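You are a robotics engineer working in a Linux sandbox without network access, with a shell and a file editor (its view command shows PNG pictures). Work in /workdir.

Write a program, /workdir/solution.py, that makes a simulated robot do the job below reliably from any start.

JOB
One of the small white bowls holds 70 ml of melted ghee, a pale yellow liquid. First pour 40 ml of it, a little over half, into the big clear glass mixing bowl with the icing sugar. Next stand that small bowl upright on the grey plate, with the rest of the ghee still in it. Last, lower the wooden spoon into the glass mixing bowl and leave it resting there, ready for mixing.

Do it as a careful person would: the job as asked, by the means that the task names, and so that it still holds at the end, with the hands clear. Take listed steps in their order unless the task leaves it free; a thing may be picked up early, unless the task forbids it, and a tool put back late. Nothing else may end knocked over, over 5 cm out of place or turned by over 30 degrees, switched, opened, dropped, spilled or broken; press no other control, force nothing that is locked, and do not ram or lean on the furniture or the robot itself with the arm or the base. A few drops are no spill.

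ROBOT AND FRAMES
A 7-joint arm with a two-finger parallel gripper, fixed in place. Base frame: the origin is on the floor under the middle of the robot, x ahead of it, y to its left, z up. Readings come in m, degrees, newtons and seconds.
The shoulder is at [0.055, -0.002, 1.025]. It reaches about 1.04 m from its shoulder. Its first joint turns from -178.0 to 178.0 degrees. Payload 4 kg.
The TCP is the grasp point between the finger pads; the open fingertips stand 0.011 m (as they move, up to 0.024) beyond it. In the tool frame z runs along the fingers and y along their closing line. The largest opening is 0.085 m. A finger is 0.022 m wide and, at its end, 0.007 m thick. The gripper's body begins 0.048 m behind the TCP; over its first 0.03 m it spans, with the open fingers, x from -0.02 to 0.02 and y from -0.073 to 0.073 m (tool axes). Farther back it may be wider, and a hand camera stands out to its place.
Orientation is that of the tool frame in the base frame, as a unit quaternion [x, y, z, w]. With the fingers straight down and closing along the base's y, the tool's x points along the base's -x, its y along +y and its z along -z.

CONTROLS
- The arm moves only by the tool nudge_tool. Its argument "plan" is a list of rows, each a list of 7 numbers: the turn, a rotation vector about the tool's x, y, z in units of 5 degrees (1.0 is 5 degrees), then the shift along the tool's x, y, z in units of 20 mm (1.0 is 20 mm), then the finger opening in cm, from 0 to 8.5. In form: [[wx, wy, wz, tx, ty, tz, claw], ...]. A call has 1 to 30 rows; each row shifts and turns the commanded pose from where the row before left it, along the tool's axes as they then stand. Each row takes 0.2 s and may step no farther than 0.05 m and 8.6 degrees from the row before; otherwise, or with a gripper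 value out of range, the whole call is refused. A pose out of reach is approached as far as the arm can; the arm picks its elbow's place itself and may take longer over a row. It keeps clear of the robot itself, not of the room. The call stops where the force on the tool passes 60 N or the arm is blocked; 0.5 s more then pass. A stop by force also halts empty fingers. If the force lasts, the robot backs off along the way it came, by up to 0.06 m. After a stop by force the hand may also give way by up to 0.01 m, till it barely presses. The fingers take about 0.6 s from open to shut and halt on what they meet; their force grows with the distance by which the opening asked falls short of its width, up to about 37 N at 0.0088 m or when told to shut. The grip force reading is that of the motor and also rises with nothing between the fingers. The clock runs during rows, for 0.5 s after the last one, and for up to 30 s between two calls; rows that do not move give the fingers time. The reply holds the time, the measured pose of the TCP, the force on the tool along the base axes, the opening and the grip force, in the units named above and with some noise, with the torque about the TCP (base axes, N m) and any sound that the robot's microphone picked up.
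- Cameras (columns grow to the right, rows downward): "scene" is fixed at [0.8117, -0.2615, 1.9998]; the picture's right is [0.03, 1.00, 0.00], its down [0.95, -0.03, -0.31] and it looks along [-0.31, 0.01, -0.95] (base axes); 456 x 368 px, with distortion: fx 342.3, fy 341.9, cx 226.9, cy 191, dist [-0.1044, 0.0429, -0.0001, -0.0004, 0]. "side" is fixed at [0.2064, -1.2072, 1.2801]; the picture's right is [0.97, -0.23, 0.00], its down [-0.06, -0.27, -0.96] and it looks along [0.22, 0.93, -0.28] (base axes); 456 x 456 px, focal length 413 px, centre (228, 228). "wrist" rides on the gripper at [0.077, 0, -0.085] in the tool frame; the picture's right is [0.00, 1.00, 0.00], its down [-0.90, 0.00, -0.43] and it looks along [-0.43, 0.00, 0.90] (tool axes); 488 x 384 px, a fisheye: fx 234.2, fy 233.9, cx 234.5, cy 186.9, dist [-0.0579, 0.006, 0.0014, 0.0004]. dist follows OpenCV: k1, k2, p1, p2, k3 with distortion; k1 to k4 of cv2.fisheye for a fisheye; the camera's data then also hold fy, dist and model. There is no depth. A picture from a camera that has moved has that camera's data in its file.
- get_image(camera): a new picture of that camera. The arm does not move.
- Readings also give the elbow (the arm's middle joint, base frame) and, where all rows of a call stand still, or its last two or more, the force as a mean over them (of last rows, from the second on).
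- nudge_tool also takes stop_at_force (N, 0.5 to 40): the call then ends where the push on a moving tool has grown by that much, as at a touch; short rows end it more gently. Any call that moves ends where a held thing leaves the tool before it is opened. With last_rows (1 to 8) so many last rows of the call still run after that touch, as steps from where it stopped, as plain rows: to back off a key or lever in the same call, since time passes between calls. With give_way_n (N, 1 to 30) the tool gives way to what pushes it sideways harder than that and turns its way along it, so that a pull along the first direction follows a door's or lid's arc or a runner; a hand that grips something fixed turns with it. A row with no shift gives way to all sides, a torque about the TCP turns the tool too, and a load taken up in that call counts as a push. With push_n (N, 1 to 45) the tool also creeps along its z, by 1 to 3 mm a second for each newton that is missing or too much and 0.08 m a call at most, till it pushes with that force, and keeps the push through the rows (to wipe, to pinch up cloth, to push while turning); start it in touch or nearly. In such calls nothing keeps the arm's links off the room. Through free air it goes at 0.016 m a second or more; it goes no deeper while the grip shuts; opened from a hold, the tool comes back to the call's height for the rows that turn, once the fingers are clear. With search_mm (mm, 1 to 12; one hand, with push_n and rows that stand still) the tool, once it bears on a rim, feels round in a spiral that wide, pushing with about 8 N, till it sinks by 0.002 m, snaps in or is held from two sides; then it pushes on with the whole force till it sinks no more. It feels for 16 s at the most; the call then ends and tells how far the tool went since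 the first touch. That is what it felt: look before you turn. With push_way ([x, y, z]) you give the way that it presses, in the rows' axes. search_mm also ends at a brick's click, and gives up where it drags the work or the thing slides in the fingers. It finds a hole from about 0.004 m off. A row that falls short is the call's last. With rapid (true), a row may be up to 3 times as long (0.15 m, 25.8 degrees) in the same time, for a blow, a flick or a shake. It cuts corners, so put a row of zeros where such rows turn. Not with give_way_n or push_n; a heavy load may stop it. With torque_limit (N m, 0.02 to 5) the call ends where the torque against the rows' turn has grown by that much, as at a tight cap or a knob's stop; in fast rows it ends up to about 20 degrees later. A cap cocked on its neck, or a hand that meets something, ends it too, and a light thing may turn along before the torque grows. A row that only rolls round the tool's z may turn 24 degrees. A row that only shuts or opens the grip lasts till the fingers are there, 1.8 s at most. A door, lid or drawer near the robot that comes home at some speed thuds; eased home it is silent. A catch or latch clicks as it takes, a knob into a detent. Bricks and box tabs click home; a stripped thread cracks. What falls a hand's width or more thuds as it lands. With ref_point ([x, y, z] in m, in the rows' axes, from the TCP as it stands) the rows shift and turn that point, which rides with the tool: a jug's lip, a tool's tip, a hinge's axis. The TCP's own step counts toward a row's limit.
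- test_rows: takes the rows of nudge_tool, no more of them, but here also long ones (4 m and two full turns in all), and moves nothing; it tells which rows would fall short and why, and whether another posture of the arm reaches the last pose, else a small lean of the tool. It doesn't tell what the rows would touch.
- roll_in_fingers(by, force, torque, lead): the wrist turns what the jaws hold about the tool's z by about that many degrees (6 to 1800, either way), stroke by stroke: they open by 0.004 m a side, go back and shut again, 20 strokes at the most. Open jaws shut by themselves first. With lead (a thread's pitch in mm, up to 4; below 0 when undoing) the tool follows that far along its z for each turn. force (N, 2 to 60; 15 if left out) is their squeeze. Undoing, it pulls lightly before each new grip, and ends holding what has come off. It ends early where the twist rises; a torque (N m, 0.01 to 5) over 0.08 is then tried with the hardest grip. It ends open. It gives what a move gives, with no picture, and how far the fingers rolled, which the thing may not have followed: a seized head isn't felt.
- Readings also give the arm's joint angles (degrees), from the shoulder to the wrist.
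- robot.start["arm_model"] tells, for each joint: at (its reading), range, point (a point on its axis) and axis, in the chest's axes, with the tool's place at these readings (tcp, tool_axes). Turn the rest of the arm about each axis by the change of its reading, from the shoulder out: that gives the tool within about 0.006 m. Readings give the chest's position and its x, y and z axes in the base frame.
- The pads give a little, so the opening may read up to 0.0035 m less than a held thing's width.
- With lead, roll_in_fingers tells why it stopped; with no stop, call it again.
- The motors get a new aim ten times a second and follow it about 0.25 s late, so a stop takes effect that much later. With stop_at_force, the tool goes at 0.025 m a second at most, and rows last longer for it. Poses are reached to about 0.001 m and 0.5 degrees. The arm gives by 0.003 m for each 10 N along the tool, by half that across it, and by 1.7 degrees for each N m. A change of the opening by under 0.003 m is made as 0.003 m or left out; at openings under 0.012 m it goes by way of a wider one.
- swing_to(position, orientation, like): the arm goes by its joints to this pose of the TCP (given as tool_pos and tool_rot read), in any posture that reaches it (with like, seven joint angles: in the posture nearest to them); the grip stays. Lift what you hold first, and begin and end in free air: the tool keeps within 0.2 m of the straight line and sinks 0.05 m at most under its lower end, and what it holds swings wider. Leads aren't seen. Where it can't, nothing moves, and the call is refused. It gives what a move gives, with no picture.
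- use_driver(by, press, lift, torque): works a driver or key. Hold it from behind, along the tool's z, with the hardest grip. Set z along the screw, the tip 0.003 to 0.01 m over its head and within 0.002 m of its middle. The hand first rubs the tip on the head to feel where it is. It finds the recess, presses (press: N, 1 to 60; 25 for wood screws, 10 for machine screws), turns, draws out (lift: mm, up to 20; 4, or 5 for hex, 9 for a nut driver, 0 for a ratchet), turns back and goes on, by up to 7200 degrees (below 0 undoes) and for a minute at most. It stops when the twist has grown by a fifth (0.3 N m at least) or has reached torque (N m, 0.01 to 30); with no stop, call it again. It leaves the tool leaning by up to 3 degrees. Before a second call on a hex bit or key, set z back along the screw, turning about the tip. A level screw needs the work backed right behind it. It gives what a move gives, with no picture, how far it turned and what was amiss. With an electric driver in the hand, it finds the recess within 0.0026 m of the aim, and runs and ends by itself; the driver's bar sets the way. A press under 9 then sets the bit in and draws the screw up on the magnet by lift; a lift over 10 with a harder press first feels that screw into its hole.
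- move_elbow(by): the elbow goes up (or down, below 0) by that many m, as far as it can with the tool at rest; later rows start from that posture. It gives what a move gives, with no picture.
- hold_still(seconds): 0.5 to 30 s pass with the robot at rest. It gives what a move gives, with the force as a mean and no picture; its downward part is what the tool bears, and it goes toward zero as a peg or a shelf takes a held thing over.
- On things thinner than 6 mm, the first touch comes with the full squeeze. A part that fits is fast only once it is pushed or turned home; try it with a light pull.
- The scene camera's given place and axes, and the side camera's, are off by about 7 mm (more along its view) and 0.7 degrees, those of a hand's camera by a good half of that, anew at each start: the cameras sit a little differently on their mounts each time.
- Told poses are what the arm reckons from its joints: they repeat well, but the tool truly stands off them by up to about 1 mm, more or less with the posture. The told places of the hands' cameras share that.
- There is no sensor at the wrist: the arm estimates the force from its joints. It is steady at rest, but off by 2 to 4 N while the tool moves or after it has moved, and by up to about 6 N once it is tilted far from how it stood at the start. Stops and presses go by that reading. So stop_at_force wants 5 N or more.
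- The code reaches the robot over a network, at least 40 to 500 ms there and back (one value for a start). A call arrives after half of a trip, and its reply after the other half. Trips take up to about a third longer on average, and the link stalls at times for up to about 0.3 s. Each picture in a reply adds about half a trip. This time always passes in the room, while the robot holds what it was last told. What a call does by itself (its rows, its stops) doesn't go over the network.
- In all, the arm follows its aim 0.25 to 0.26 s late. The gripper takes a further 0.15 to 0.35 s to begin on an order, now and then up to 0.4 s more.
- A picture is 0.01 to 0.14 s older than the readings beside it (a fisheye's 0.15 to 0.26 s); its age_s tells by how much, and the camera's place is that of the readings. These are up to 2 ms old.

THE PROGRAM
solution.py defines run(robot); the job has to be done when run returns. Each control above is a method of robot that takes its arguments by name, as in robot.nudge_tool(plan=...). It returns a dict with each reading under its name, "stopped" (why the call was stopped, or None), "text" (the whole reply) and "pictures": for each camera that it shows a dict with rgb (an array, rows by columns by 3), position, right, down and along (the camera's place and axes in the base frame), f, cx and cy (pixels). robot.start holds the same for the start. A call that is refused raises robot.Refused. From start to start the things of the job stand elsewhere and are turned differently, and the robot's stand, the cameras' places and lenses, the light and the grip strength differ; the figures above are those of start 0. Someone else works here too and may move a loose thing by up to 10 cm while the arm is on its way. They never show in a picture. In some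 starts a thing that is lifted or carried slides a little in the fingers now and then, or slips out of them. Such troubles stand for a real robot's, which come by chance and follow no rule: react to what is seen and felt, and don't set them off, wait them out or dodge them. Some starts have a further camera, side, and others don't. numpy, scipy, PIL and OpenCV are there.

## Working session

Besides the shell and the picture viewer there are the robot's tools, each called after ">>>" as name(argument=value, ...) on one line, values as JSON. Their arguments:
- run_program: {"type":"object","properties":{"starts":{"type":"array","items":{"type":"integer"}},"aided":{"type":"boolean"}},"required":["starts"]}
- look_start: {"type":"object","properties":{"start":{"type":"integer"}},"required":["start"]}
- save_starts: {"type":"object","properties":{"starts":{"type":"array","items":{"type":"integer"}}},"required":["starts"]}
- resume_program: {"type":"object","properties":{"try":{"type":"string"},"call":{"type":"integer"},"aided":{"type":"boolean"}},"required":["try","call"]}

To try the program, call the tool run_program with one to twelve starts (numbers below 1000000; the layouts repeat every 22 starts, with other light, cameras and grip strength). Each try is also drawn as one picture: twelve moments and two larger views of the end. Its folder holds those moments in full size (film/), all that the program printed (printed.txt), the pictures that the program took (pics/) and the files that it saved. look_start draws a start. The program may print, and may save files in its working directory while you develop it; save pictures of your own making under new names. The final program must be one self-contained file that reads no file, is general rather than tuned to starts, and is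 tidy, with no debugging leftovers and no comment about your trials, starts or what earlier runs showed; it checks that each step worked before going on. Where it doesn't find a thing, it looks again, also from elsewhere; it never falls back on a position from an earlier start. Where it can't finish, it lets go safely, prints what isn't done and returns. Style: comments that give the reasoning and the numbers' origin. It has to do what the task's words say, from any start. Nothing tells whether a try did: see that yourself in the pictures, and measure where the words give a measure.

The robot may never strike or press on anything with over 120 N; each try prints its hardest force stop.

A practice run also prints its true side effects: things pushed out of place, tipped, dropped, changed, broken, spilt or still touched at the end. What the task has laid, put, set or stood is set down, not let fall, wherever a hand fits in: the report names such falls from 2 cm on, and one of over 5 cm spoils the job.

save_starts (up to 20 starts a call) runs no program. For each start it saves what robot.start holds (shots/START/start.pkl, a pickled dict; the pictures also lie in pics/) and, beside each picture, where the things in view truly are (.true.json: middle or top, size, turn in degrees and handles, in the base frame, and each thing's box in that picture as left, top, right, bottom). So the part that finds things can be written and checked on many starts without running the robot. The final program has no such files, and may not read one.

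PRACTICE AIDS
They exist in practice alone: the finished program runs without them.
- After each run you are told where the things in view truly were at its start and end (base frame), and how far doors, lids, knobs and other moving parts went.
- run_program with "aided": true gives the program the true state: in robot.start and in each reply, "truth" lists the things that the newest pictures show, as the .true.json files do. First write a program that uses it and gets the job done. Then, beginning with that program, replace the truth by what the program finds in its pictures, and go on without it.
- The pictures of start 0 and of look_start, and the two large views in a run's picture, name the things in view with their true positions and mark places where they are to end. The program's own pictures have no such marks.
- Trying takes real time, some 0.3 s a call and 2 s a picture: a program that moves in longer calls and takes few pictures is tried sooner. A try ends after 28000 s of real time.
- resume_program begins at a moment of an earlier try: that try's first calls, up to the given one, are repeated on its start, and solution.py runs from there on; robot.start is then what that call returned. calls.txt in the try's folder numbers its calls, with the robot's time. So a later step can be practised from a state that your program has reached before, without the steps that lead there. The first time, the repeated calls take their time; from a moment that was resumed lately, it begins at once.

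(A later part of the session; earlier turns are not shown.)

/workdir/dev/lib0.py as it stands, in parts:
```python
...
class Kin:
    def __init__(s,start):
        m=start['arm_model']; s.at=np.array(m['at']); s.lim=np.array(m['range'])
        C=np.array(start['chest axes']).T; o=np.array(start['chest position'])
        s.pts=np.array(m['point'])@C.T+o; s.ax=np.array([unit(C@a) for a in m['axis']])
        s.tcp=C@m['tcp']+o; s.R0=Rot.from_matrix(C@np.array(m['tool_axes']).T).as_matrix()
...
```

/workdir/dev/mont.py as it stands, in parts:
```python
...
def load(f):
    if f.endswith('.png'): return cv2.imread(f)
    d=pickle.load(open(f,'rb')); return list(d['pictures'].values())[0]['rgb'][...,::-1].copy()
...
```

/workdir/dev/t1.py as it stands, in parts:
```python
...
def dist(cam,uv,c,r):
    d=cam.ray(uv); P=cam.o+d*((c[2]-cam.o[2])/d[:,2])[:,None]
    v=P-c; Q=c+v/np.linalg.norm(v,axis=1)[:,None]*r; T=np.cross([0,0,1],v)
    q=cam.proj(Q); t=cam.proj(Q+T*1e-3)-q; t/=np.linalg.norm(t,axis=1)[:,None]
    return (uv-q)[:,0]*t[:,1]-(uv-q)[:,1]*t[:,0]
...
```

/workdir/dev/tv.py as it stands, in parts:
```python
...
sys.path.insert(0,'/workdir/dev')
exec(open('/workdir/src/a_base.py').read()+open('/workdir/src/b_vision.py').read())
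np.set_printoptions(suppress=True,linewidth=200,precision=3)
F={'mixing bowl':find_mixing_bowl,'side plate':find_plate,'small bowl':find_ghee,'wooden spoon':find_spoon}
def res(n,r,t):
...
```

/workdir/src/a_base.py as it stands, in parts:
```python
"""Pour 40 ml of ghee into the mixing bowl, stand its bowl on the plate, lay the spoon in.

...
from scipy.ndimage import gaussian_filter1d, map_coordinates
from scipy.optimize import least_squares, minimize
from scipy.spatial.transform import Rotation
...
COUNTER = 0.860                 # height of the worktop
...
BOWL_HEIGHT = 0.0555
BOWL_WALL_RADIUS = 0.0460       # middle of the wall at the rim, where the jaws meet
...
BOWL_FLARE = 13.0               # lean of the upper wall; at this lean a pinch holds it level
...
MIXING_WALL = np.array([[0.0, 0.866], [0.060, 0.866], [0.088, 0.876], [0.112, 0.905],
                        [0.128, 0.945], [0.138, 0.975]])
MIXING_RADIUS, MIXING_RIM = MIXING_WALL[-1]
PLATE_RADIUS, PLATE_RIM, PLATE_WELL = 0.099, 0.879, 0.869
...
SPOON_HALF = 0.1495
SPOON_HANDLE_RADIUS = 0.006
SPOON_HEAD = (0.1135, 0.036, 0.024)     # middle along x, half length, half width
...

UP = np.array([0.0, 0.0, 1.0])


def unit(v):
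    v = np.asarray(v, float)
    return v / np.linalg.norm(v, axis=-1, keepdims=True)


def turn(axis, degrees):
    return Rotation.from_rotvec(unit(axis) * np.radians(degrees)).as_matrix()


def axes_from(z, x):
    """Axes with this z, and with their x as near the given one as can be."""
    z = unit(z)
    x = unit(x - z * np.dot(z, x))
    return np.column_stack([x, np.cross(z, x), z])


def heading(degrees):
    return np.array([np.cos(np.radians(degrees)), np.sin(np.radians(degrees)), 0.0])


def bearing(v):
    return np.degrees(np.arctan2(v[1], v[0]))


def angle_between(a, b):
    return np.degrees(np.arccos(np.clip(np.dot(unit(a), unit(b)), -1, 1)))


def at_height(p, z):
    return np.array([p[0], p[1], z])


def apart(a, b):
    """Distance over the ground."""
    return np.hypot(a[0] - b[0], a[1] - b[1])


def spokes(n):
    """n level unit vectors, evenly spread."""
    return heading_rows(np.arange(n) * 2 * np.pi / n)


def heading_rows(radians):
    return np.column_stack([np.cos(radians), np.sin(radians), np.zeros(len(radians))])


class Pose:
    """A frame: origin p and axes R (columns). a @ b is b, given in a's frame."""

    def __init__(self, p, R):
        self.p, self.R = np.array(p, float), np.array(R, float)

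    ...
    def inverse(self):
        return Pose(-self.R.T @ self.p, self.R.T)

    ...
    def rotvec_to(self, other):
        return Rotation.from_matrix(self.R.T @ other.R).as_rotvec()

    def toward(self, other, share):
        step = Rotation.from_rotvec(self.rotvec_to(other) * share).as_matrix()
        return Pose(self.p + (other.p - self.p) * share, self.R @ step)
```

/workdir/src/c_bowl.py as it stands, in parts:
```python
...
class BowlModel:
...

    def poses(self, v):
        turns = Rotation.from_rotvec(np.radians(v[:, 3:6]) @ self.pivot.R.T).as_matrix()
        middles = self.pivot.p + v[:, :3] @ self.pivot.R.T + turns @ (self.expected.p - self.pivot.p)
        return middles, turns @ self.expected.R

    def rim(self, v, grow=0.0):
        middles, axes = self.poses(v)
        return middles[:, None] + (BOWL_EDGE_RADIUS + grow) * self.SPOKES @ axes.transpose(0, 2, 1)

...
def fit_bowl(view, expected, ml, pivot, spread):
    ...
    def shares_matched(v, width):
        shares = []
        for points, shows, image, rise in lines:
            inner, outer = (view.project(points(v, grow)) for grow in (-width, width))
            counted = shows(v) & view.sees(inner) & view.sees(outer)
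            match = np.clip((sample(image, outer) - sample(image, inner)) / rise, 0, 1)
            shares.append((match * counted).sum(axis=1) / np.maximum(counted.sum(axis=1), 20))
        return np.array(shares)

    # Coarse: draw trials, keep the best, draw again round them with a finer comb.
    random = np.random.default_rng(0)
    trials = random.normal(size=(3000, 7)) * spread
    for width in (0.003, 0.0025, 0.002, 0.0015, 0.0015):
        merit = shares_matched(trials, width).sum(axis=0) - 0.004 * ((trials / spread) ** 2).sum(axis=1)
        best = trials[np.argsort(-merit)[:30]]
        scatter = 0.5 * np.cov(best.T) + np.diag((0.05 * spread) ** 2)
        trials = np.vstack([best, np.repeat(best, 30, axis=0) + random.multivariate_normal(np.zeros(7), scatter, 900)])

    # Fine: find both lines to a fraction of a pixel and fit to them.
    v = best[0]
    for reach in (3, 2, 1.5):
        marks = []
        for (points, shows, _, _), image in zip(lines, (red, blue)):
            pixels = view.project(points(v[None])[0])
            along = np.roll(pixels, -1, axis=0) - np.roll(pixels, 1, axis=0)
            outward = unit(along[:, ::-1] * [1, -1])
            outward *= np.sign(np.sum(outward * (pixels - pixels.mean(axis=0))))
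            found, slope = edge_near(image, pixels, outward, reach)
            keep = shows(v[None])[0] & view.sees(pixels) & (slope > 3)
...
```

View /workdir/view/a.png

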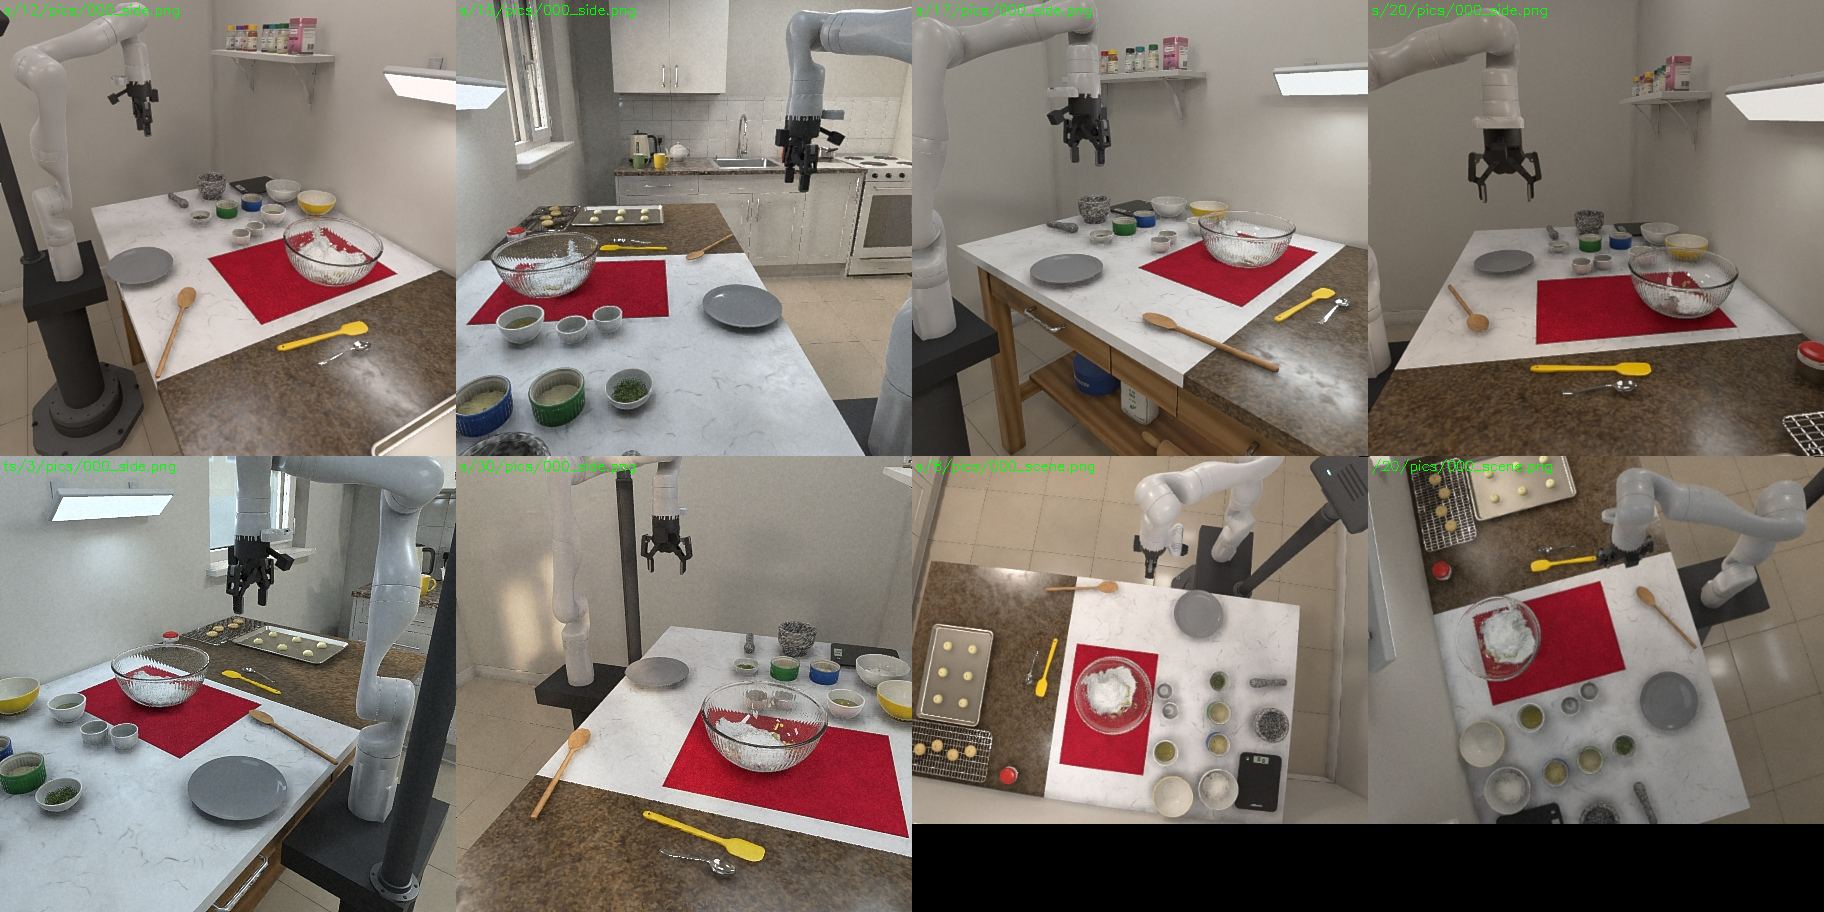

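```bash
cd /workdir; python3 - <<'EOF'
s=open('src/a_base.py').read()
s=s.replace("from scipy.optimize import least_squares, minimize","from scipy.optimize import least_squares")
s=s.replace('''UP = np.array([0.0, 0.0, 1.0])
''','''X, Y, UP = np.eye(3)
''')
s=s.replace("return Rotation.from_rotvec(unit(axis) * np.radians(degrees)).as_matrix()","return cv2.Rodrigues(axis * np.radians(degrees))[0]")
s=s.replace('''    return heading_rows(np.arange(n) * 2 * np.pi / n)


def heading_rows(radians):
    return np.column_stack([np.cos(radians), np.sin(radians), np.zeros(len(radians))])
''','''    return np.array([heading(a) for a in np.arange(n) * 360 / n])


def wrapped(degrees):
    return (degrees + 180) % 360 - 180
''')
s=s.replace("def __init__(self, p, R):","def __init__(self, p, R=np.eye(3)):")
open('src/a_base.py','w').write(s)
EOF
cat > src/b_vision.py <<'EOF'
# ---------------------------------------------------------------- pictures

def sample(image, pixels, order=1, mode="nearest"):
    return map_coordinates(image, [pixels[..., 1], pixels[..., 0]], order=order, mode=mode)


class View:
    """One picture with its camera. `shift` corrects the camera's place, in its own axes."""

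    def __init__(self, picture, shift=(0, 0, 0)):
        self.rgb = np.asarray(picture["rgb"], np.float32)
        axes = np.column_stack([picture["right"], picture["down"], picture["along"]])
        self.R = Rotation.from_matrix(axes).as_matrix()
        self.place = np.array(picture["position"], float) + self.R @ shift
        self.focal = np.array([picture["f"], picture.get("fy", picture["f"])])
        self.middle = np.array([picture["cx"], picture["cy"]])
        self.dist = np.array(picture.get("dist", np.zeros(5)), float)
        self.fisheye = picture.get("model") == "fisheye"
        # The corners of a fisheye's picture are black.
        lit = cv2.blur(self.rgb.max(axis=2), (3, 3)) > (8 if self.fisheye else -1)
        self.usable = cv2.erode(lit.astype(np.uint8), np.ones((9, 9), np.uint8))

    def project(self, points):
        x, y, z = np.moveaxis((np.asarray(points, float) - self.place) @ self.R, -1, 0)
        if self.fisheye:
            r = np.hypot(x, y) + 1e-12
            t = np.minimum(np.arctan2(r, z), 1.6)
            gain = t * np.polyval([*self.dist[3::-1], 1], t * t) / r
            u, v = x * gain, y * gain
        else:
            k1, k2, p1, p2, k3 = self.dist
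            x, y = (np.clip(c / np.maximum(z, 1e-3), -1.5, 1.5) for c in (x, y))
            rr = x * x + y * y
            gain = np.polyval([k3, k2, k1, 1], rr)
            u = x * gain + 2 * p1 * x * y + p2 * (rr + 2 * x * x)
            v = y * gain + 2 * p2 * x * y + p1 * (rr + 2 * y * y)
        return np.stack([u, v], -1) * self.focal + self.middle

    def hide(self, points, margin=4):
        """Leave out the part of the picture that this convex body covers."""
        hull = cv2.convexHull(np.round(self.project(points)).astype(np.int32))
        cv2.fillConvexPoly(self.usable, hull, 0)
        cv2.polylines(self.usable, [hull], True, 0, 2 * margin)

    def sees(self, pixels):
        return sample(self.usable, pixels, order=0, mode="constant") > 0

    def balanced(self):
        """Colours as shares of the picture's own white, which takes out exposure and cast."""
        colours = self.rgb[self.usable > 0][::7]
        plain = colours[colours.min(axis=1) >= 0.75 * colours.max(axis=1)]
        # The brightest fifth of the unsaturated pixels is the white worktop or crockery.
        level = plain.sum(axis=1)
        return self.rgb / plain[level >= np.percentile(level, 80)].mean(axis=0)


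class Plan:
    """A picture redrawn as seen from straight above, true to scale for things at one height.

    It covers a square of `half_span` round `middle`, and a border for the thing's own size.
    """

    def __init__(self, view, height, middle, half_span, border, cell):
        self.cell, self.height = cell, height
        n = int((half_span + border) / cell)
        dy, dx = np.mgrid[-n:n + 1, -n:n + 1] * cell
        self.places = at_height(middle, height) + np.stack([dx, dy, np.zeros_like(dx)], -1)
        self.inside = np.maximum(np.abs(dx), np.abs(dy)) <= half_span
        pixels = view.project(self.places).astype(np.float32)
        self.seen = view.sees(pixels)
        self.rgb = cv2.remap(view.balanced(), pixels[..., 0], pixels[..., 1], cv2.INTER_LINEAR)

    def best(self, score):
        cell = np.unravel_index(np.argmax(np.where(self.inside, score, -1)), score.shape)
        return Pose(self.places[cell]), float(score[cell])

    def band_mean(self, values, inner, outer, least_seen):
        """Per place, the mean of the seen values in a band round it; less if little is seen."""
        n = int(np.ceil(outer / self.cell))
        r = np.hypot(*np.mgrid[-n:n + 1, -n:n + 1]) * self.cell
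        band = ((r >= inner) & (r <= outer)).astype(np.float32)
        total, seen = (cv2.filter2D(np.float32(v), -1, band / band.sum(), borderType=cv2.BORDER_CONSTANT)
                       for v in (values * self.seen, self.seen))
        return total / np.maximum(seen, least_seen)

    def ring_votes(self, radius, vote, least_seen):
        """Per place, the mean over a circle round it of vote(slope across, slope along).

        The slopes are those of the log colours, per cell, so shade doesn't weaken them.
        """
        smooth = cv2.GaussianBlur(np.log(self.rgb + 0.1), (0, 0), 0.8)
        dx, dy = (cv2.Sobel(smooth, cv2.CV_32F, *d) / 8 for d in ((1, 0), (0, 1)))
        seen = cv2.erode(self.seen.astype(np.float32), np.ones((3, 3), np.uint8))
        total, count = np.zeros_like(seen), np.zeros_like(seen)
        directions = spokes(48).astype(np.float32)
        for nx, ny, _ in directions:
            votes = vote(dx * nx + dy * ny, dy * nx - dx * ny) * seen
            back = np.float32([[1, 0, -nx * radius / self.cell], [0, 1, -ny * radius / self.cell]])
            total += cv2.warpAffine(votes, back, seen.shape[::-1])
            count += cv2.warpAffine(seen, back, seen.shape[::-1])
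        return total / np.maximum(count, least_seen * len(directions))


def nudged(expected, pivot, trials):
    """Origins and axes of the expected pose after each row's shift and turn about `pivot`."""
    turns = Rotation.from_rotvec(np.radians(trials[:, 3:6]) @ pivot.R.T).as_matrix()
    return pivot.p + trials[:, :3] @ pivot.R.T + turns @ (expected.p - pivot.p), turns @ expected.R


def best_trial(merits, spread, count):
    """Draw trials, keep the best, and draw again round those; once for each merit function."""
    random = np.random.default_rng(0)
    trials = random.normal(size=(3 * count, len(spread)))       # in units of the spread
    for merit in merits:
        # Of two that match equally, the one nearer the expected pose wins.
        order = np.argsort(0.004 * (trials ** 2).sum(axis=1) - merit(trials * spread))
        best = trials[order[:count // 30]]
        scatter = 0.5 * np.cov(best.T) + 0.05 ** 2 * np.eye(len(spread))
        drawn = np.repeat(best, 30, axis=0)
        trials = np.vstack([best, drawn + random.multivariate_normal(0 * best[0], scatter, len(drawn))])
    return best[0] * spread


# Each finder searches a square round `middle` and returns its best pose with a score from
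# 0 to about 1.

def find_mixing_bowl(view, middle, half_span):
    """The glass rim is a thin ring of streaks of either sign, with white sugar under it."""
    rim, floor = (Plan(view, z, middle, half_span, MIXING_RADIUS, 0.004) for z in (MIXING_RIM, COUNTER + 0.03))

    def streak(across, along):
        return np.clip((np.abs(across).max(axis=2) - 3 * np.abs(along).max(axis=2)) / 0.025 - 0.2, 0, 1)

    # The sugar may be hidden, so only what is seen not to be white counts against a place.
    other = floor.rgb.min(axis=2) < np.maximum(0.55, 0.8 * floor.rgb.max(axis=2))
    sugar = np.clip((1 - floor.band_mean(other, 0, 0.06, 1.0)) / 0.6, 0, 1)
    return rim.best(rim.ring_votes(MIXING_RADIUS, streak, 0.4) * sugar)


def find_plate(view, middle, half_span):
    """An even grey disc, darker than the worktop all round."""
    plan = Plan(view, PLATE_RIM, middle, half_span, PLATE_RADIUS, 0.004)

    def brighter_outside(across, along):
        return np.clip((across.mean(axis=2) - 2 * np.abs(along.mean(axis=2))) / 0.03, 0, 1)

    top, low = plan.rgb.max(axis=2), plan.rgb.min(axis=2)
    grey = (low > 0.82 * top) & (top > 0.3) & (top < 0.85)
    edge = plan.ring_votes(PLATE_RADIUS, brighter_outside, 0.4)
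    return plan.best(edge * plan.band_mean(grey, 0.06, 0.09, 0.25))


def find_ghee(view, middle, half_span):
    """A dull yellow disc ringed with white. The pose is that of the bowl on the worktop.

    Ghee takes out over half of the blue and some of the rest; the flours in the ramekins
    are brighter and paler, the pistachios greener, the dark worktop has no white round it.
    """
    plan = Plan(view, COUNTER + BOWL_HEIGHT - 0.025, middle, half_span, 0.05, 0.003)
    red, green, blue = np.moveaxis(plan.rgb + 0.02, -1, 0)
    yellowness, redness = np.log(green / blue), np.log(red / green)
    ghee = (np.clip((yellowness - 0.15) / 0.4, 0, 1) * np.clip((0.85 - green) / 0.25, 0, 1)
            * np.clip(2 - np.abs(redness - 0.09) / 0.1, 0, 1))
    white = (np.abs(yellowness) < 0.2) & (np.abs(redness) < 0.2) & (green > 0.4)
    pose, score = plan.best(plan.band_mean(ghee, 0, 0.027, 0.7) * plan.band_mean(white, 0.039, 0.047, 0.7))
    return pose + UP * 0.025, score


def woodness(rgb):
    """Near 1 for the spoon's orange, under half for granite and floor, 0 for red or yellow."""
    red, green, blue = np.moveaxis(rgb, -1, 0)
    warm = np.clip(np.minimum(red - green, green - blue) / 0.16, 0, 1)
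    return warm * np.clip((0.55 - (green - blue)) / 0.15, 0, 1)


class SpoonModel:
    """Rates poses of the spoon: wood within its outline and none beside it."""

    def __init__(self, view):
        self.view, self.wood = view, cv2.GaussianBlur(woodness(view.balanced()), (0, 0), 0.6)
        x, y = np.mgrid[-0.165:0.166:0.006, -0.039:0.04:0.003].reshape(2, -1)
        on = self.covers(x, y, 0)
        used = on | self.covers(x, y, 0.015) & ~self.covers(x, y, 0.003)
        self.on, self.head = on[used], x[used] > 0.07
        # The edge of the hollow head stands 0.006 above the handle's axis.
        self.points = np.column_stack([x[used], y[used], 0.002 + 0.004 * self.head])

    @staticmethod
    def covers(x, y, grow):
        middle, length, width = SPOON_HEAD
        handle = (np.abs(y) < SPOON_HANDLE_RADIUS + grow) & (x >= -SPOON_HALF - grow) & (x <= middle)
        return handle | (np.hypot((x - middle) / (length + grow), y / (width + grow)) <= 1)

    def scores(self, origins, axes, handle_seen=0.7):
        pixels = self.view.project(origins[:, None] + self.points @ axes.transpose(0, 2, 1))
        seen = self.view.sees(pixels)
        wood = sample(self.wood, pixels) * seen

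        def mean(part, least_seen):
            return wood[:, part].sum(axis=1) / np.maximum(seen[:, part].sum(axis=1), least_seen * part.sum())

        head = mean(self.on & self.head, 0.7) - mean(~self.on & self.head, 0.3)
        handle = mean(self.on & ~self.head, handle_seen) - mean(~self.on & ~self.head, 0.2)
        return np.sqrt(np.maximum(head, 0) * np.maximum(handle, 0))

    def fit(self, expected, pivot, spread, handle_seen=0.7):
        def merit(trials):
            return self.scores(*nudged(expected, pivot, trials), handle_seen)

        best = best_trial([merit] * 5, np.array(spread), 300)[None]
        origins, axes = nudged(expected, pivot, best)
        return Pose(origins[0], axes[0]), float(merit(best)[0])


def find_spoon(view, middle, half_span):
    """The head is a blob of wood; from each of the best blobs the handle is tried all round."""
    plan = Plan(view, COUNTER + 0.012, middle, half_span + SPOON_HEAD[0], 0.05, 0.003)
    wood, model = woodness(plan.rgb), SpoonModel(view)
    blobs = plan.band_mean(wood, 0, 0.02, 0.5) - plan.band_mean(wood, 0.038, 0.048, 0.5)
    axes = np.array([turn(UP, yaw) for yaw in range(0, 360, 2)])
    found = []
    for _ in range(10):
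        head = plan.best(blobs)[0].p
        blobs[np.linalg.norm(plan.places - head, axis=2) < 0.025] = -1
        origins = at_height(head, COUNTER + SPOON_HANDLE_RADIUS) - SPOON_HEAD[0] * axes[:, :, 0]
        scores = model.scores(origins, axes)
        found.append((scores.max(), Pose(origins[scores.argmax()], axes[scores.argmax()])))
    rough = max(found, key=lambda f: f[0])[1]
    return model.fit(rough, rough, [0.006, 0.003, 0, 0, 0, 1.5])


# `sure` is the score from which a finding is believed.
Thing = namedtuple("Thing", "name find sure")
GHEE = Thing("bowl of ghee", find_ghee, 0.5)
MIXING_BOWL = Thing("mixing bowl", find_mixing_bowl, 0.45)
PLATE = Thing("plate", find_plate, 0.55)
SPOON = Thing("wooden spoon", find_spoon, 0.42)


EOF
python3 - <<'EOF'
s=open('/workdir/src/c_bowl.py').read()
i=s.index("    def poses(self, v):"); j=s.index("    def rim(self")
s=s[:i]+'''    def poses(self, v):
        return nudged(self.expected, self.pivot, v)

'''+s[j:]
i=s.index("    # Coarse: draw"); j=s.index("    for reach in")
s=s[:i]+'''    # Coarsely first, with an ever finer comb; then both lines to a fraction of a pixel.
    v = best_trial([lambda trials, width=width: shares_matched(trials, width).sum(axis=0)
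                    for width in (0.003, 0.0025, 0.002, 0.0015, 0.0015)], spread, 900)
'''+s[j:]
open('/workdir/src/c_bowl.py','w').write(s)
EOF
cat > src/d_arm.py <<'EOF'
# ---------------------------------------------------------------- the arm

# From robot.start["arm_model"]: the links from shoulder to elbow, wrist and TCP.
SHOULDER = np.array([0.060, 0.0, 1.025])
UPPER_ARM, FOREARM, HAND = 0.4208, 0.3143, 0.3095
# How far the wrist may be from the shoulder; both leave room to the elbow's stops.
WRIST_NEAREST, WRIST_FARTHEST = 0.30, 0.712
FINGERTIP, FINGER_HALF_WIDTH = 0.024, 0.011     # of the shut fingers, from the TCP
CLEAR_HEIGHT = 1.10     # a swing from here stays 0.05 over the mixing bowl, the tallest thing


class Trouble(Exception):
    """A step did not go as it should."""


def outward(p):
    return unit(at_height(p - SHOULDER, 0))


def pose_at(joints):
    q1, q2, q3, q4, q5, q6, q7 = joints
    upper = turn(UP, q1) @ turn(Y, q2)
    fore = upper @ turn(UP, -q3) @ turn(Y, q4)
    hand = fore @ turn(UP, -q5) @ turn(Y, q6) @ turn(UP, 180 - q7)
    return Pose(SHOULDER + UPPER_ARM * upper[:, 2] + FOREARM * fore[:, 2] + HAND * hand[:, 2], hand)


def joints_for(pose):
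    """The joint angles for this pose with the elbow up, or None if it is out of easy reach."""
    wrist = pose.p - HAND * pose.R[:, 2] - SHOULDER
    span = np.linalg.norm(wrist)
    if not WRIST_NEAREST <= span <= WRIST_FARTHEST + 1e-6 or np.hypot(*wrist[:2]) < 0.17:
        return None

    def corner(a, b, opposite):
        return np.degrees(np.arccos((a * a + b * b - opposite * opposite) / (2 * a * b)))

    q1 = bearing(wrist)
    q2 = angle_between(wrist, UP) - corner(UPPER_ARM, span, FOREARM)
    q4 = 180 - corner(UPPER_ARM, FOREARM, span)
    hand = (turn(UP, q1) @ turn(Y, q2 + q4)).T @ pose.R
    q5 = (90 - bearing(hand[:, 2])) % 180 - 90
    bent = turn(UP, q5) @ hand
    q6 = np.degrees(np.arctan2(bent[0, 2], bent[2, 2]))
    q7 = wrapped(180 - bearing((turn(Y, -q6) @ bent)[:, 0]))
    return np.array([q1, q2, 0, q4, q5, q6, q7]) if abs(q6) < 112 and abs(q7) < 165 else None


def reachable(*poses):
    return all(joints_for(pose) is not None for pose in poses)


def drawn_in(pose):
    """The pose, shifted toward the robot as far as its reach asks."""
    wrist = pose.p - HAND * pose.R[:, 2]
    room = np.sqrt(max(WRIST_FARTHEST ** 2 - (wrist[2] - SHOULDER[2]) ** 2, 0))
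    return pose + outward(wrist) * min(room - apart(wrist, SHOULDER), 0)


def viewpoint(target, distance, rolls=(0,)):
    """Poses that point the fingers at the target, which then shows just over their tips.

    They look aslant if they can: from straight above, the ghee mirrors the ceiling light.
    """
    out = outward(target)
    for lean in (35, 45, 25, 15, 5, -5, -15, -25):
        sight = np.sin(np.radians(lean)) * out - np.cos(np.radians(lean)) * UP
        poses = [Pose(target - distance * sight, axes_from(sight, out) @ turn(UP, roll)) for roll in rolls]
        if reachable(*poses):
            return poses
    raise Trouble("a place to be looked at is out of reach")


def hand_parts(opening):
    """The gripper as convex parts (corner points, tool frame), traced from its pictures."""
    half = opening / 2
    tip = FINGERTIP - 0.013 * (opening / 0.085) ** 2        # the fingers draw back as they open

    def part(half_width, outline):
        return np.array([[x, y, z] for x in (-half_width, half_width) for y, z in outline])

    parts = [part(0.022, [(-0.035, -0.048), (0.035, -0.048), (-0.04, -0.08), (0.04, -0.08)])]
    pad = [(half, tip), (half + 0.007, tip), (half + 0.012, tip - 0.012),
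           (half + 0.012, tip - 0.040), (half, tip - 0.040)]
    links = [(half, tip - 0.040), (half + 0.029, tip - 0.047), (0.062, -0.066), (0.062, -0.08), (0.0, -0.08)]
    for side in (-1, 1):
        parts.append(part(FINGER_HALF_WIDTH, [(side * y, z) for y, z in pad]))
        parts.append(part(0.015, [(side * y, z) for y, z in links]))
    return parts


class Arm:
    """The robot's controls in terms of poses, with its latest readings."""

    def __init__(self, robot):
        self.robot = robot
        self.note(robot.start)
        self.opening = min(self.width, 0.085)       # as last ordered
        self.camera_shift = np.zeros(3)

    def note(self, reply):
        self.pose = Pose(reply["tool_pos"], Rotation.from_quat(reply["tool_rot"]).as_matrix())
        self.joints, self.width = np.array(reply["joint angles"]), reply["width"]
        return reply

    def follow(self, path, step=0.04, turn_step=7.0, touch=None):
        """Go through these poses, with at most this shift and turn in each row of 0.2 s.

        With `touch` (N) the move may end on contact; returns whether it did.
        """
        poses, last = [], self.pose
        for goal in path:
            rows = max(np.linalg.norm(goal.p - last.p) / step,
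                       np.degrees(np.linalg.norm(last.rotvec_to(goal))) / turn_step)
            poses += [last.toward(goal, share) for share in np.linspace(0, 1, int(rows) + 2)[1:]]
            last = goal
        options = {"stop_at_force": touch} if touch else {}
        for first in range(0, len(poses), 30):
            batch = [self.pose] + poses[first:first + 30]
            plan = [[*np.degrees(a.rotvec_to(b)) / 5, *a.R.T @ (b.p - a.p) / 0.02, self.opening * 100]
                    for a, b in zip(batch, batch[1:])]
            stopped = self.note(self.robot.nudge_tool(plan=np.array(plan).tolist(), **options))["stopped"]
            if stopped and touch and "force" in stopped:
                return True
            if stopped:
                raise Trouble(stopped)
            self.check_arrival(batch[-1])
        return False

    def check_arrival(self, goal):
        if np.linalg.norm(goal.p - self.pose.p) > 0.008 or np.linalg.norm(self.pose.rotvec_to(goal)) > 0.05:
            raise Trouble("the arm fell short of a pose")

    def set_opening(self, opening):
        self.opening = opening
        self.note(self.robot.nudge_tool(plan=[[0, 0, 0, 0, 0, 0, opening * 100]]))

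    def wait(self, seconds):
        self.note(self.robot.hold_still(seconds=seconds))

    def rise(self, height=CLEAR_HEIGHT):
        if self.pose.p[2] < height - 0.002:
            heights = np.linspace(self.pose.p[2], height, 4)[1:]
            self.follow([drawn_in(Pose(at_height(self.pose.p, z), self.pose.R)) for z in heights])

    def swing(self, goal):
        """With an empty hand: up, across by the joints, and down to the goal."""
        self.rise()
        above = drawn_in(Pose(at_height(goal.p, max(goal.p[2], CLEAR_HEIGHT)), goal.R))
        joints = joints_for(above)
        if joints is None:
            raise Trouble("a pose is out of reach")
        self.note(self.robot.swing_to(position=above.p.tolist(), like=joints.tolist(),
                                      orientation=Rotation.from_matrix(above.R).as_quat().tolist()))
        self.check_arrival(above)
        if above.p[2] > goal.p[2]:
            self.follow([goal])

    def glide(self, goal):
        """Like a swing, but in rows, so that a held thing never sinks below the straight way."""
        joints = joints_for(goal)
        if joints is None:
            raise Trouble("a pose is out of reach")
        change, start = joints - self.joints, self.pose.p[2]
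        path = []
        for share in np.linspace(0, 1, int(np.abs(change).max() / 4) + 2)[1:-1]:
            pose = pose_at(self.joints + share * change)
            path.append(pose + UP * max(start + share * (goal.p[2] - start) - pose.p[2], 0))
        self.follow(path + [goal], turn_step=8.0)

    def hand_view(self):
        view = View(self.robot.get_image(camera="wrist")["pictures"]["wrist"], self.camera_shift)
        for part in hand_parts(self.width):
            view.hide(self.pose.points(part))
        return view

    def scene_view(self):
        return View(self.robot.get_image(camera="scene")["pictures"]["scene"])


EOF
cat > src/e_plans.py <<'EOF'
# ---------------------------------------------------------------- plans for the small bowl

CARRY_HEIGHT = 1.06     # of the rim: the foot then clears the mixing bowl by 0.027
LIP_HEIGHT = 1.01       # while pouring: 0.033 over the mixing bowl's rim
PINCH_OPENING = 0.024   # 0.009 to each side of the wall, and narrow enough between neighbours
BOWL_BODY = np.vstack([0.049 * spokes(24), 0.03 * spokes(12) - UP * BOWL_HEIGHT])


def pinch_pose(bowl, lean, depth):
    """The tool on the wall of the standing bowl, with the lower finger corner this deep.

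    The pads lie flat on the flared wall. In that plane the fingers lean by `lean`, and the
    place on the rim is the one where this lean points away from the robot, for reach.
    """
    flare, lean = np.radians([BOWL_FLARE, lean])
    round_rim = turn(UP, bearing(outward(bowl.p)) + 180 - np.degrees(np.arctan2(np.tan(lean), np.sin(flare))))
    radial, along = round_rim[:, 0], -round_rim[:, 1]
    down = -np.sin(flare) * radial - np.cos(flare) * UP
    corner = FINGERTIP * np.cos(lean) + FINGER_HALF_WIDTH * np.sin(lean)
    # Set back by 0.0065, the part of the pads that overlaps the wall is centred on the spot.
    place = bowl.p + BOWL_WALL_RADIUS * radial + (depth - corner) * down - 0.0065 * along
    return Pose(place, axes_from(np.cos(lean) * down + np.sin(lean) * along, along))


def bowl_in_hand(tool, bowl):
    """The bowl in the tool frame, with its x pointing from the fingers to the lip."""
    return tool.inverse() @ Pose(bowl.p, axes_from(bowl.R[:, 2], tool.R[:, 1]))


def overlap(held):
    """How far below the rim the lower finger corner lies."""
    corners = [[x, 0, FINGERTIP] for x in (-FINGER_HALF_WIDTH, FINGER_HALF_WIDTH)]
    return -held.inverse().points(corners)[:, 2].min()


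def level(place, yaw):
    """The level bowl; yaw 0 has its lip pointing away from the robot."""
    return Pose(place, turn(UP, bearing(outward(place)) + yaw))


def yaw_of(bowl):
    return wrapped(bearing(bowl.R[:, 0]) - bearing(outward(bowl.p)))


def tipped(ready, tilt):
    """The bowl tipped from its level pose `ready`; the lip only sinks, till it is low."""
    lip = at_height(ready.p + BOWL_WALL_RADIUS * ready.R[:, 0], np.interp(tilt, [0, 35], [ready.p[2], LIP_HEIGHT]))
    axes = ready.R @ turn(Y, tilt)
    return Pose(lip - BOWL_WALL_RADIUS * axes[:, 0], axes)


def lifted(bowl, held):
    """The bowl at carrying height over its place, or as near to that as the arm reaches."""
    return drawn_in(Pose(at_height(bowl.p, CARRY_HEIGHT), bowl.R) @ held.inverse()) @ held


def plan_pour(held, mixing, most_inward=0.055):
    """The level pose to pour from: the lip over the middle, or as near to it as reach allows."""
    out = outward(mixing.p)
    for inward, yaw in itertools.product(np.arange(0, most_inward + 0.001, 0.005), (-80, -70, -90, -60, -100)):
        axes = turn(UP, bearing(out) + yaw)
        # The stream lands about 0.01 beyond the lip.
        ready = Pose(at_height(mixing.p, CARRY_HEIGHT) - inward * out - (BOWL_WALL_RADIUS + 0.01) * axes[:, 0], axes)
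        if reachable(*(tipped(ready, tilt) @ held.inverse() for tilt in (0, 20, 40, 62))):
            return ready
    return None


def plan_stand(held, place):
    """The bowl standing with its rim at this place; near the robot the hand must turn aside."""
    for yaw in sorted(range(-180, 40, 10), key=lambda a: abs(a + 72)):
        bowl = level(place, yaw)
        if reachable((bowl + UP * -0.01) @ held.inverse(), lifted(bowl, held) @ held.inverse()):
            return bowl
    return None


def plan_pinch(bowl, depth, mixing):
    """The most upright pinch that reaches, for that one holds best against the bowl's weight."""
    for lean in range(22, 50, 3):
        tool = pinch_pose(bowl, lean, depth)
        held = bowl_in_hand(tool, bowl)
        raised = lifted(tool @ held, held)
        if (reachable(tool, tool + UP * 0.05, raised @ held.inverse()) and apart(raised.p, bowl.p) < 0.04
                and apart(raised.p, mixing.p) > min(apart(bowl.p, mixing.p) - 0.002, MIXING_RADIUS + 0.075)
                and plan_pour(held, mixing, 0.03)):
            return tool
    raise Trouble("the bowl of ghee or the mixing bowl is out of reach")


def arc(start, goal, spacing):
    """Level poses of the bowl on a way round the robot, which keeps it in reach."""
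    ends = np.array([[apart(b.p, SHOULDER), bearing(outward(b.p)), b.p[2], yaw_of(b)] for b in (start, goal)])
    ends[1, 3] = ends[0, 3] + wrapped(ends[1, 3] - ends[0, 3])
    radius, swept, _, turned = ends[0, 0], *np.abs(ends[1] - ends[0])[1:]
    length = max(np.linalg.norm(goal.p - start.p), np.radians(swept) * radius, turned * 0.006)
    return [level(at_height(SHOULDER + r * heading(a), z), yaw)
            for r, a, z, yaw in np.linspace(*ends, int(length / spacing) + 2)[1:]]


# ---------------------------------------------------------------- plans for the spoon

SPOON_OPENING = 0.035
SPOON_CARRY_HEIGHT = 1.10       # of its lowest point: 0.12 over the mixing bowl
# At rest in the mixing bowl the head lies on the glass and the handle on the rim: the spoon
# then slopes by 29 degrees, with its middle 0.052 off the bowl's axis. Let go steeper, it slides.
REST_SLOPE, REST_OFFSET, REST_HEIGHT = 29.0, 0.052, 0.940
SPOON_ENDS = np.array([[-SPOON_HALF, 0, 0], [SPOON_HALF, 0, 0]])
# Outermost points of the hand camera, of the box opposite it and of the wrist (tool frame).
HAND_BULK = np.array([[x, y, z] for x, ys, zs in ((0.098, (-0.03, 0.03), (-0.077, -0.107)),
                                                  (-0.054, (-0.03, 0.03), (-0.077, -0.112)),
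                                                  (0.0, (-0.04, 0.04), (-0.12, -0.16)))
                      for y in ys for z in zs])


def spoon_grip(along, lean, flipped):
    """The tool in the lying spoon's frame: fingers leaning toward the head by `lean`."""
    z = turn(Y, -lean) @ -UP
    lean = np.radians(lean)
    corner = FINGERTIP * np.cos(lean) + FINGER_HALF_WIDTH * abs(np.sin(lean))
    # The fingertips stay 0.0015 over the worktop, with the handle through their last 0.008.
    place = at_height(along * X - 0.016 * z, corner + 0.0015 - SPOON_HANDLE_RADIUS)
    return Pose(place, axes_from(z, -X if flipped else X))


def resting(mixing, side, roll):
    """The spoon at rest, its handle `side` degrees round from pointing away from the robot."""
    toward_handle = bearing(outward(mixing.p)) + side
    return Pose(at_height(mixing.p + REST_OFFSET * heading(toward_handle), REST_HEIGHT),
                turn(UP, toward_handle + 180) @ turn(Y, REST_SLOPE) @ turn(X, roll))


def spoon_aloft(tool, held, height):
    """The tool raised till the spoon's lowest point is at this height, and within reach."""
    return drawn_in(tool + UP * (height - (tool @ held).points(SPOON_ENDS)[:, 2].min()))


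def clears_glass(tool, mixing):
    """Whether the hand keeps 0.015 off the glass, and its bulk over the sugar (0.93 high)."""
    points = tool.points(np.vstack([HAND_BULK, *hand_parts(SPOON_OPENING)[::2]]))
    radius = np.linalg.norm(points[:, :2] - mixing.p[:2], axis=1)
    wall = np.interp(points[:, 2], MIXING_WALL[1:, 1], MIXING_WALL[1:, 0])
    return np.all(((points[:, 2] > MIXING_RIM + 0.015) | (radius < wall - 0.015)) & (points[:, 2] > 0.945))


def plan_rest(held, mixing):
    """The best way to lay the spoon in with this grip, as (awkwardness, spoon pose), or None.

    The handle never points away from the robot, where the wall may be close behind the bowl.
    """
    ways = itertools.product(range(90, 271, 15), (0, -15, 15, -30, 30, -45, 45))
    for awkward, side, roll in sorted((abs(roll) / 15 + abs(side - 180) / 90, side, roll) for side, roll in ways):
        spoon = resting(mixing, side, roll)
        tool = spoon @ held.inverse()
        entry = spoon_aloft(tool, held, MIXING_RIM + 0.025)
        if (reachable(tool, tool + UP * 0.03, entry, spoon_aloft(tool, held, SPOON_CARRY_HEIGHT))
                and apart(entry.p, tool.p) < 0.07 and clears_glass(tool, mixing)):
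            return awkward, spoon
    return None


def plan_spoon_grip(spoon, mixing):
    """The grip that reaches both the spoon and the mixing bowl most easily.

    Best is a slight pen grip near the middle, with the camera on the side of the head.
    """
    grips = itertools.product((-0.06, -0.035, -0.01, 0.015), (-20, -10, 0, 10, 20, 30, 45), (False, True))
    best = (np.inf, None)
    for awkward, *grip in sorted((abs(a + 0.035) / 0.05 + abs(lean - 20) / 25 + 3 * flip, a, lean, flip)
                                 for a, lean, flip in grips):
        if awkward >= best[0]:
            break
        held = spoon_grip(*grip).inverse()
        tool = spoon @ held.inverse()
        if (reachable(tool, tool + UP * 0.07, drawn_in(tool + UP * 0.16), spoon_aloft(tool, held, SPOON_CARRY_HEIGHT))
                and tool.points(HAND_BULK)[:, 2].min() > COUNTER + 0.04 and (rest := plan_rest(held, mixing))):
            best = min(best, (awkward + rest[0], tool), key=lambda b: b[0])
    if best[1] is None:
        raise Trouble("the spoon can't be brought to the mixing bowl within the arm's reach")
    return best[1]


EOF
cat > dev/tp.py <<'EOF'
import sys,pickle,json,time
exec(''.join(open(f'/workdir/src/{n}.py').read() for n in ('a_base','b_vision','c_bowl','d_arm','e_plans')))
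np.set_printoptions(suppress=True,linewidth=200,precision=0)
rng=np.random.default_rng(0)
for s in range(22):
    d=pickle.load(open(f'/workdir/shots/{s}/start.pkl','rb')); T={x['name']:x for x in json.load(open(f'/workdir/shots/{s}/pics/000_scene.true.json'))['things']}
    e=pose_at(d['joint angles']); assert np.linalg.norm(e.p-d['tool_pos'])<0.02, (e.p,d['tool_pos'])
    b=Pose(at_height(T['small bowl']['centre'],COUNTER+BOWL_HEIGHT)); m=Pose(at_height(T['mixing bowl']['centre'],MIXING_RIM)); pl=at_height(T['side plate']['centre'],PLATE_WELL+BOWL_HEIGHT)
    sp=Pose(at_height(T['wooden spoon']['centre'],0.866),turn(UP,T['wooden spoon']['yaw']))
    t0=time.time(); o=f'{s:2d} '
    try:
        viewpoint(b.p,0.33); viewpoint(b.p,0.12,(-50,50)); viewpoint(pl,0.14); viewpoint(sp.p,0.25); viewpoint(m.p,0.3)
        tool=plan_pinch(b,0.0235,m); held=bowl_in_hand(tool,b); q=joints_for(tool); assert np.abs(pose_at(q).R-tool.R).max()<1e-6 and np.abs(pose_at(q).p-tool.p).max()<1e-6
        r=plan_pour(held,m); st=plan_stand(held,pl); up=lifted(tool@held,held)
        ok=[reachable(*(drawn_in(x@held.inverse()) for x in arc(A,B,0.02))) for A,B in ((up,r),(r,lifted(st,held)))]
        o+=f"tilt {angle_between(tool.R[:,2],-UP):.0f} ov {overlap(held)*1000:.0f} pull {apart(up.p,b.p)*1000:.0f} pour yaw {yaw_of(r):.0f} off {apart(r.p+0.056*r.R[:,0],m.p)*1000:.0f} stand {yaw_of(st):.0f} q{joints_for(st@held.inverse())} {ok}"
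        tool=plan_spoon_grip(sp,m); held=tool.inverse()@sp; aw,rest=plan_rest(held,m); g=held.inverse()
        o+=f" | along {g.p[0]*1000:.0f} lean {np.degrees(np.arcsin(g.R[0,2])):.0f} flip {g.R[0,0]<0:d} side {wrapped(bearing(-rest.R[:,0])-bearing(outward(m.p))):.0f} roll {np.degrees(np.arcsin(rest.R[2,1]/np.cos(np.radians(29)))):.0f} q7 {joints_for(tool)[6]:.0f}>{joints_for(rest@g)[6]:.0f}"
    except Trouble as e: o+=' TROUBLE '+str(e)
    print(o,f'{time.time()-t0:.1f}s')
EOF
python3 dev/tp.py
```

```text
 0 tilt 25 ov 23 pull 0 pour yaw -85 off 0 stand -120 q[ 27.   6.   0. 133.  33.  50. -91.] [True, True] | along -40 lean 20 flip 0 side 135 roll 15 q7 -17>-44 0.1s
 1 tilt 36 ov 23 pull 0 pour yaw -94 off 25 stand -120 q[   0.   14.    0.  130.   53.   48. -106.] [True, True] | along -35 lean 0 flip 0 side 90 roll 30 q7 -143>-81 0.1s
 2 tilt 28 ov 23 pull 0 pour yaw -94 off 30 stand -110 q[  7.   8.   0. 132.  42.  44. -85.] [True, True] | along -46 lean 45 flip 0 side -180 roll 0 q7 -125>0 0.1s
 3 tilt 25 ov 23 pull 0 pour yaw -85 off 0 stand -100 q[ 85.   7.   0. 132.  40.  39. -69.] [True, True] | along -30 lean -20 flip 0 side 90 roll 0 q7 -10>-68 0.0s
 4 tilt 31 ov 23 pull 0 pour yaw -94 off 20 stand -70 q[ 72.  18.   0. 120.  25.  14.  -8.] [True, True] | along -32 lean -10 flip 0 side 105 roll 30 q7 -32>-56 0.1s
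 5 tilt 33 ov 23 pull 0 pour yaw -94 off 15 stand -120 q[  77.   14.    0.  129.   48.   48. -100.] [True, True] | along -40 lean 20 flip 0 side 135 roll 30 q7 153>-47 0.2s
 6 tilt 25 ov 23 pull 4 pour yaw -94 off 5 stand -100 q[  5.   7.   0. 132.  40.  39. -69.] [True, True] | along -7 lean -10 flip 0 side 90 roll 15 q7 140>-72 0.1s
 7 tilt 25 ov 23 pull 0 pour yaw -94 off 20 stand -70 q[ 80.  21.   0. 112.  19.  25.  -3.] [True, True] | along -46 lean 45 flip 0 side 180 roll 0 q7 -157>0 0.1s
 8 tilt 42 ov 23 pull 25 pour yaw -84 off 0 stand -120 q[ 114.   18.    0.  130.   63.   48. -116.] [True, True] | along -32 lean -10 flip 0 side 105 roll 30 q7 161>-58 0.1s
 9 tilt 36 ov 23 pull 0 pour yaw -94 off 20 stand -130 q[   8.   15.    0.  129.   46.   54. -112.] [True, True] | along -35 lean 0 flip 0 side 90 roll 30 q7 148>-81 0.1s
10 tilt 25 ov 23 pull 29 pour yaw -84 off 0 stand -110 q[ 75.   6.   0. 133.  37.  45. -81.] [True, True] | along -13 lean 10 flip 0 side 120 roll 15 q7 -165>-57 0.0s
11 tilt 25 ov 23 pull 0 pour yaw -85 off 0 stand -110 q[ 23.   8.   0. 131.  37.  45. -79.] [True, True] | along -55 lean -20 flip 0 side 105 roll 15 q7 155>-56 0.1s
12 tilt 45 ov 23 pull 0 pour yaw -94 off 20 stand -130 q[  -9.   21.    0.  128.   58.   55. -123.] [True, True] TROUBLE the spoon can't be brought to the mixing bowl within the arm's reach 0.3s
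13 tilt 31 ov 23 pull 0 pour yaw -94 off 30 stand -70 q[-42.   9.   0. 132.  40.  11. -25.] [True, True] | along -30 lean -20 flip 1 side 90 roll 30 q7 -23>126 0.1s
14 tilt 31 ov 23 pull 8 pour yaw -94 off 30 stand -110 q[ 31.  10.   0. 132.  48.  42. -89.] [True, True] | along -32 lean -10 flip 0 side 105 roll 30 q7 144>-58 0.1s
15 tilt 45 ov 23 pull 0 pour yaw -94 off 25 stand -120 q[ -16.   21.    0.  128.   68.   48. -119.] [True, True] TROUBLE the spoon can't be brought to the mixing bowl within the arm's reach 0.1s
16 tilt 25 ov 23 pull 0 pour yaw -94 off 10 stand -100 q[-11.   9.   0. 129.  39.  39. -67.] [True, True] | along -46 lean 45 flip 0 side -180 roll 0 q7 -111>0 0.1s
17 tilt 42 ov 23 pull 0 pour yaw -94 off 30 stand -120 q[   9.   18.    0.  131.   63.   48. -116.] [True, True] TROUBLE the spoon can't be brought to the mixing bowl within the arm's reach 0.1s
18 tilt 25 ov 23 pull 14 pour yaw -85 off 0 stand -70 q[ 70.   7.   0. 131.  29.  20. -17.] [True, True] | along -30 lean -20 flip 0 side 90 roll 0 q7 26>-65 0.1s
19 tilt 33 ov 23 pull 0 pour yaw -94 off 25 stand -130 q[  42.   10.    0.  134.   40.   55. -112.] [True, True] | along -46 lean 45 flip 0 side -180 roll 0 q7 47>0 0.1s
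20 tilt 31 ov 23 pull 0 pour yaw -94 off 30 stand -70 q[-33.  11.   0. 130.  37.  11. -21.] [True, True] | along -46 lean 45 flip 0 side -180 roll 0 q7 -162>0 0.0s
21 tilt 25 ov 23 pull 0 pour yaw -94 off 30 stand -130 q[ 36.   6.   0. 133.  30.  54. -99.] [True, True] | along -46 lean 45 flip 0 side -180 roll 0 q7 -121>0 0.1s
```

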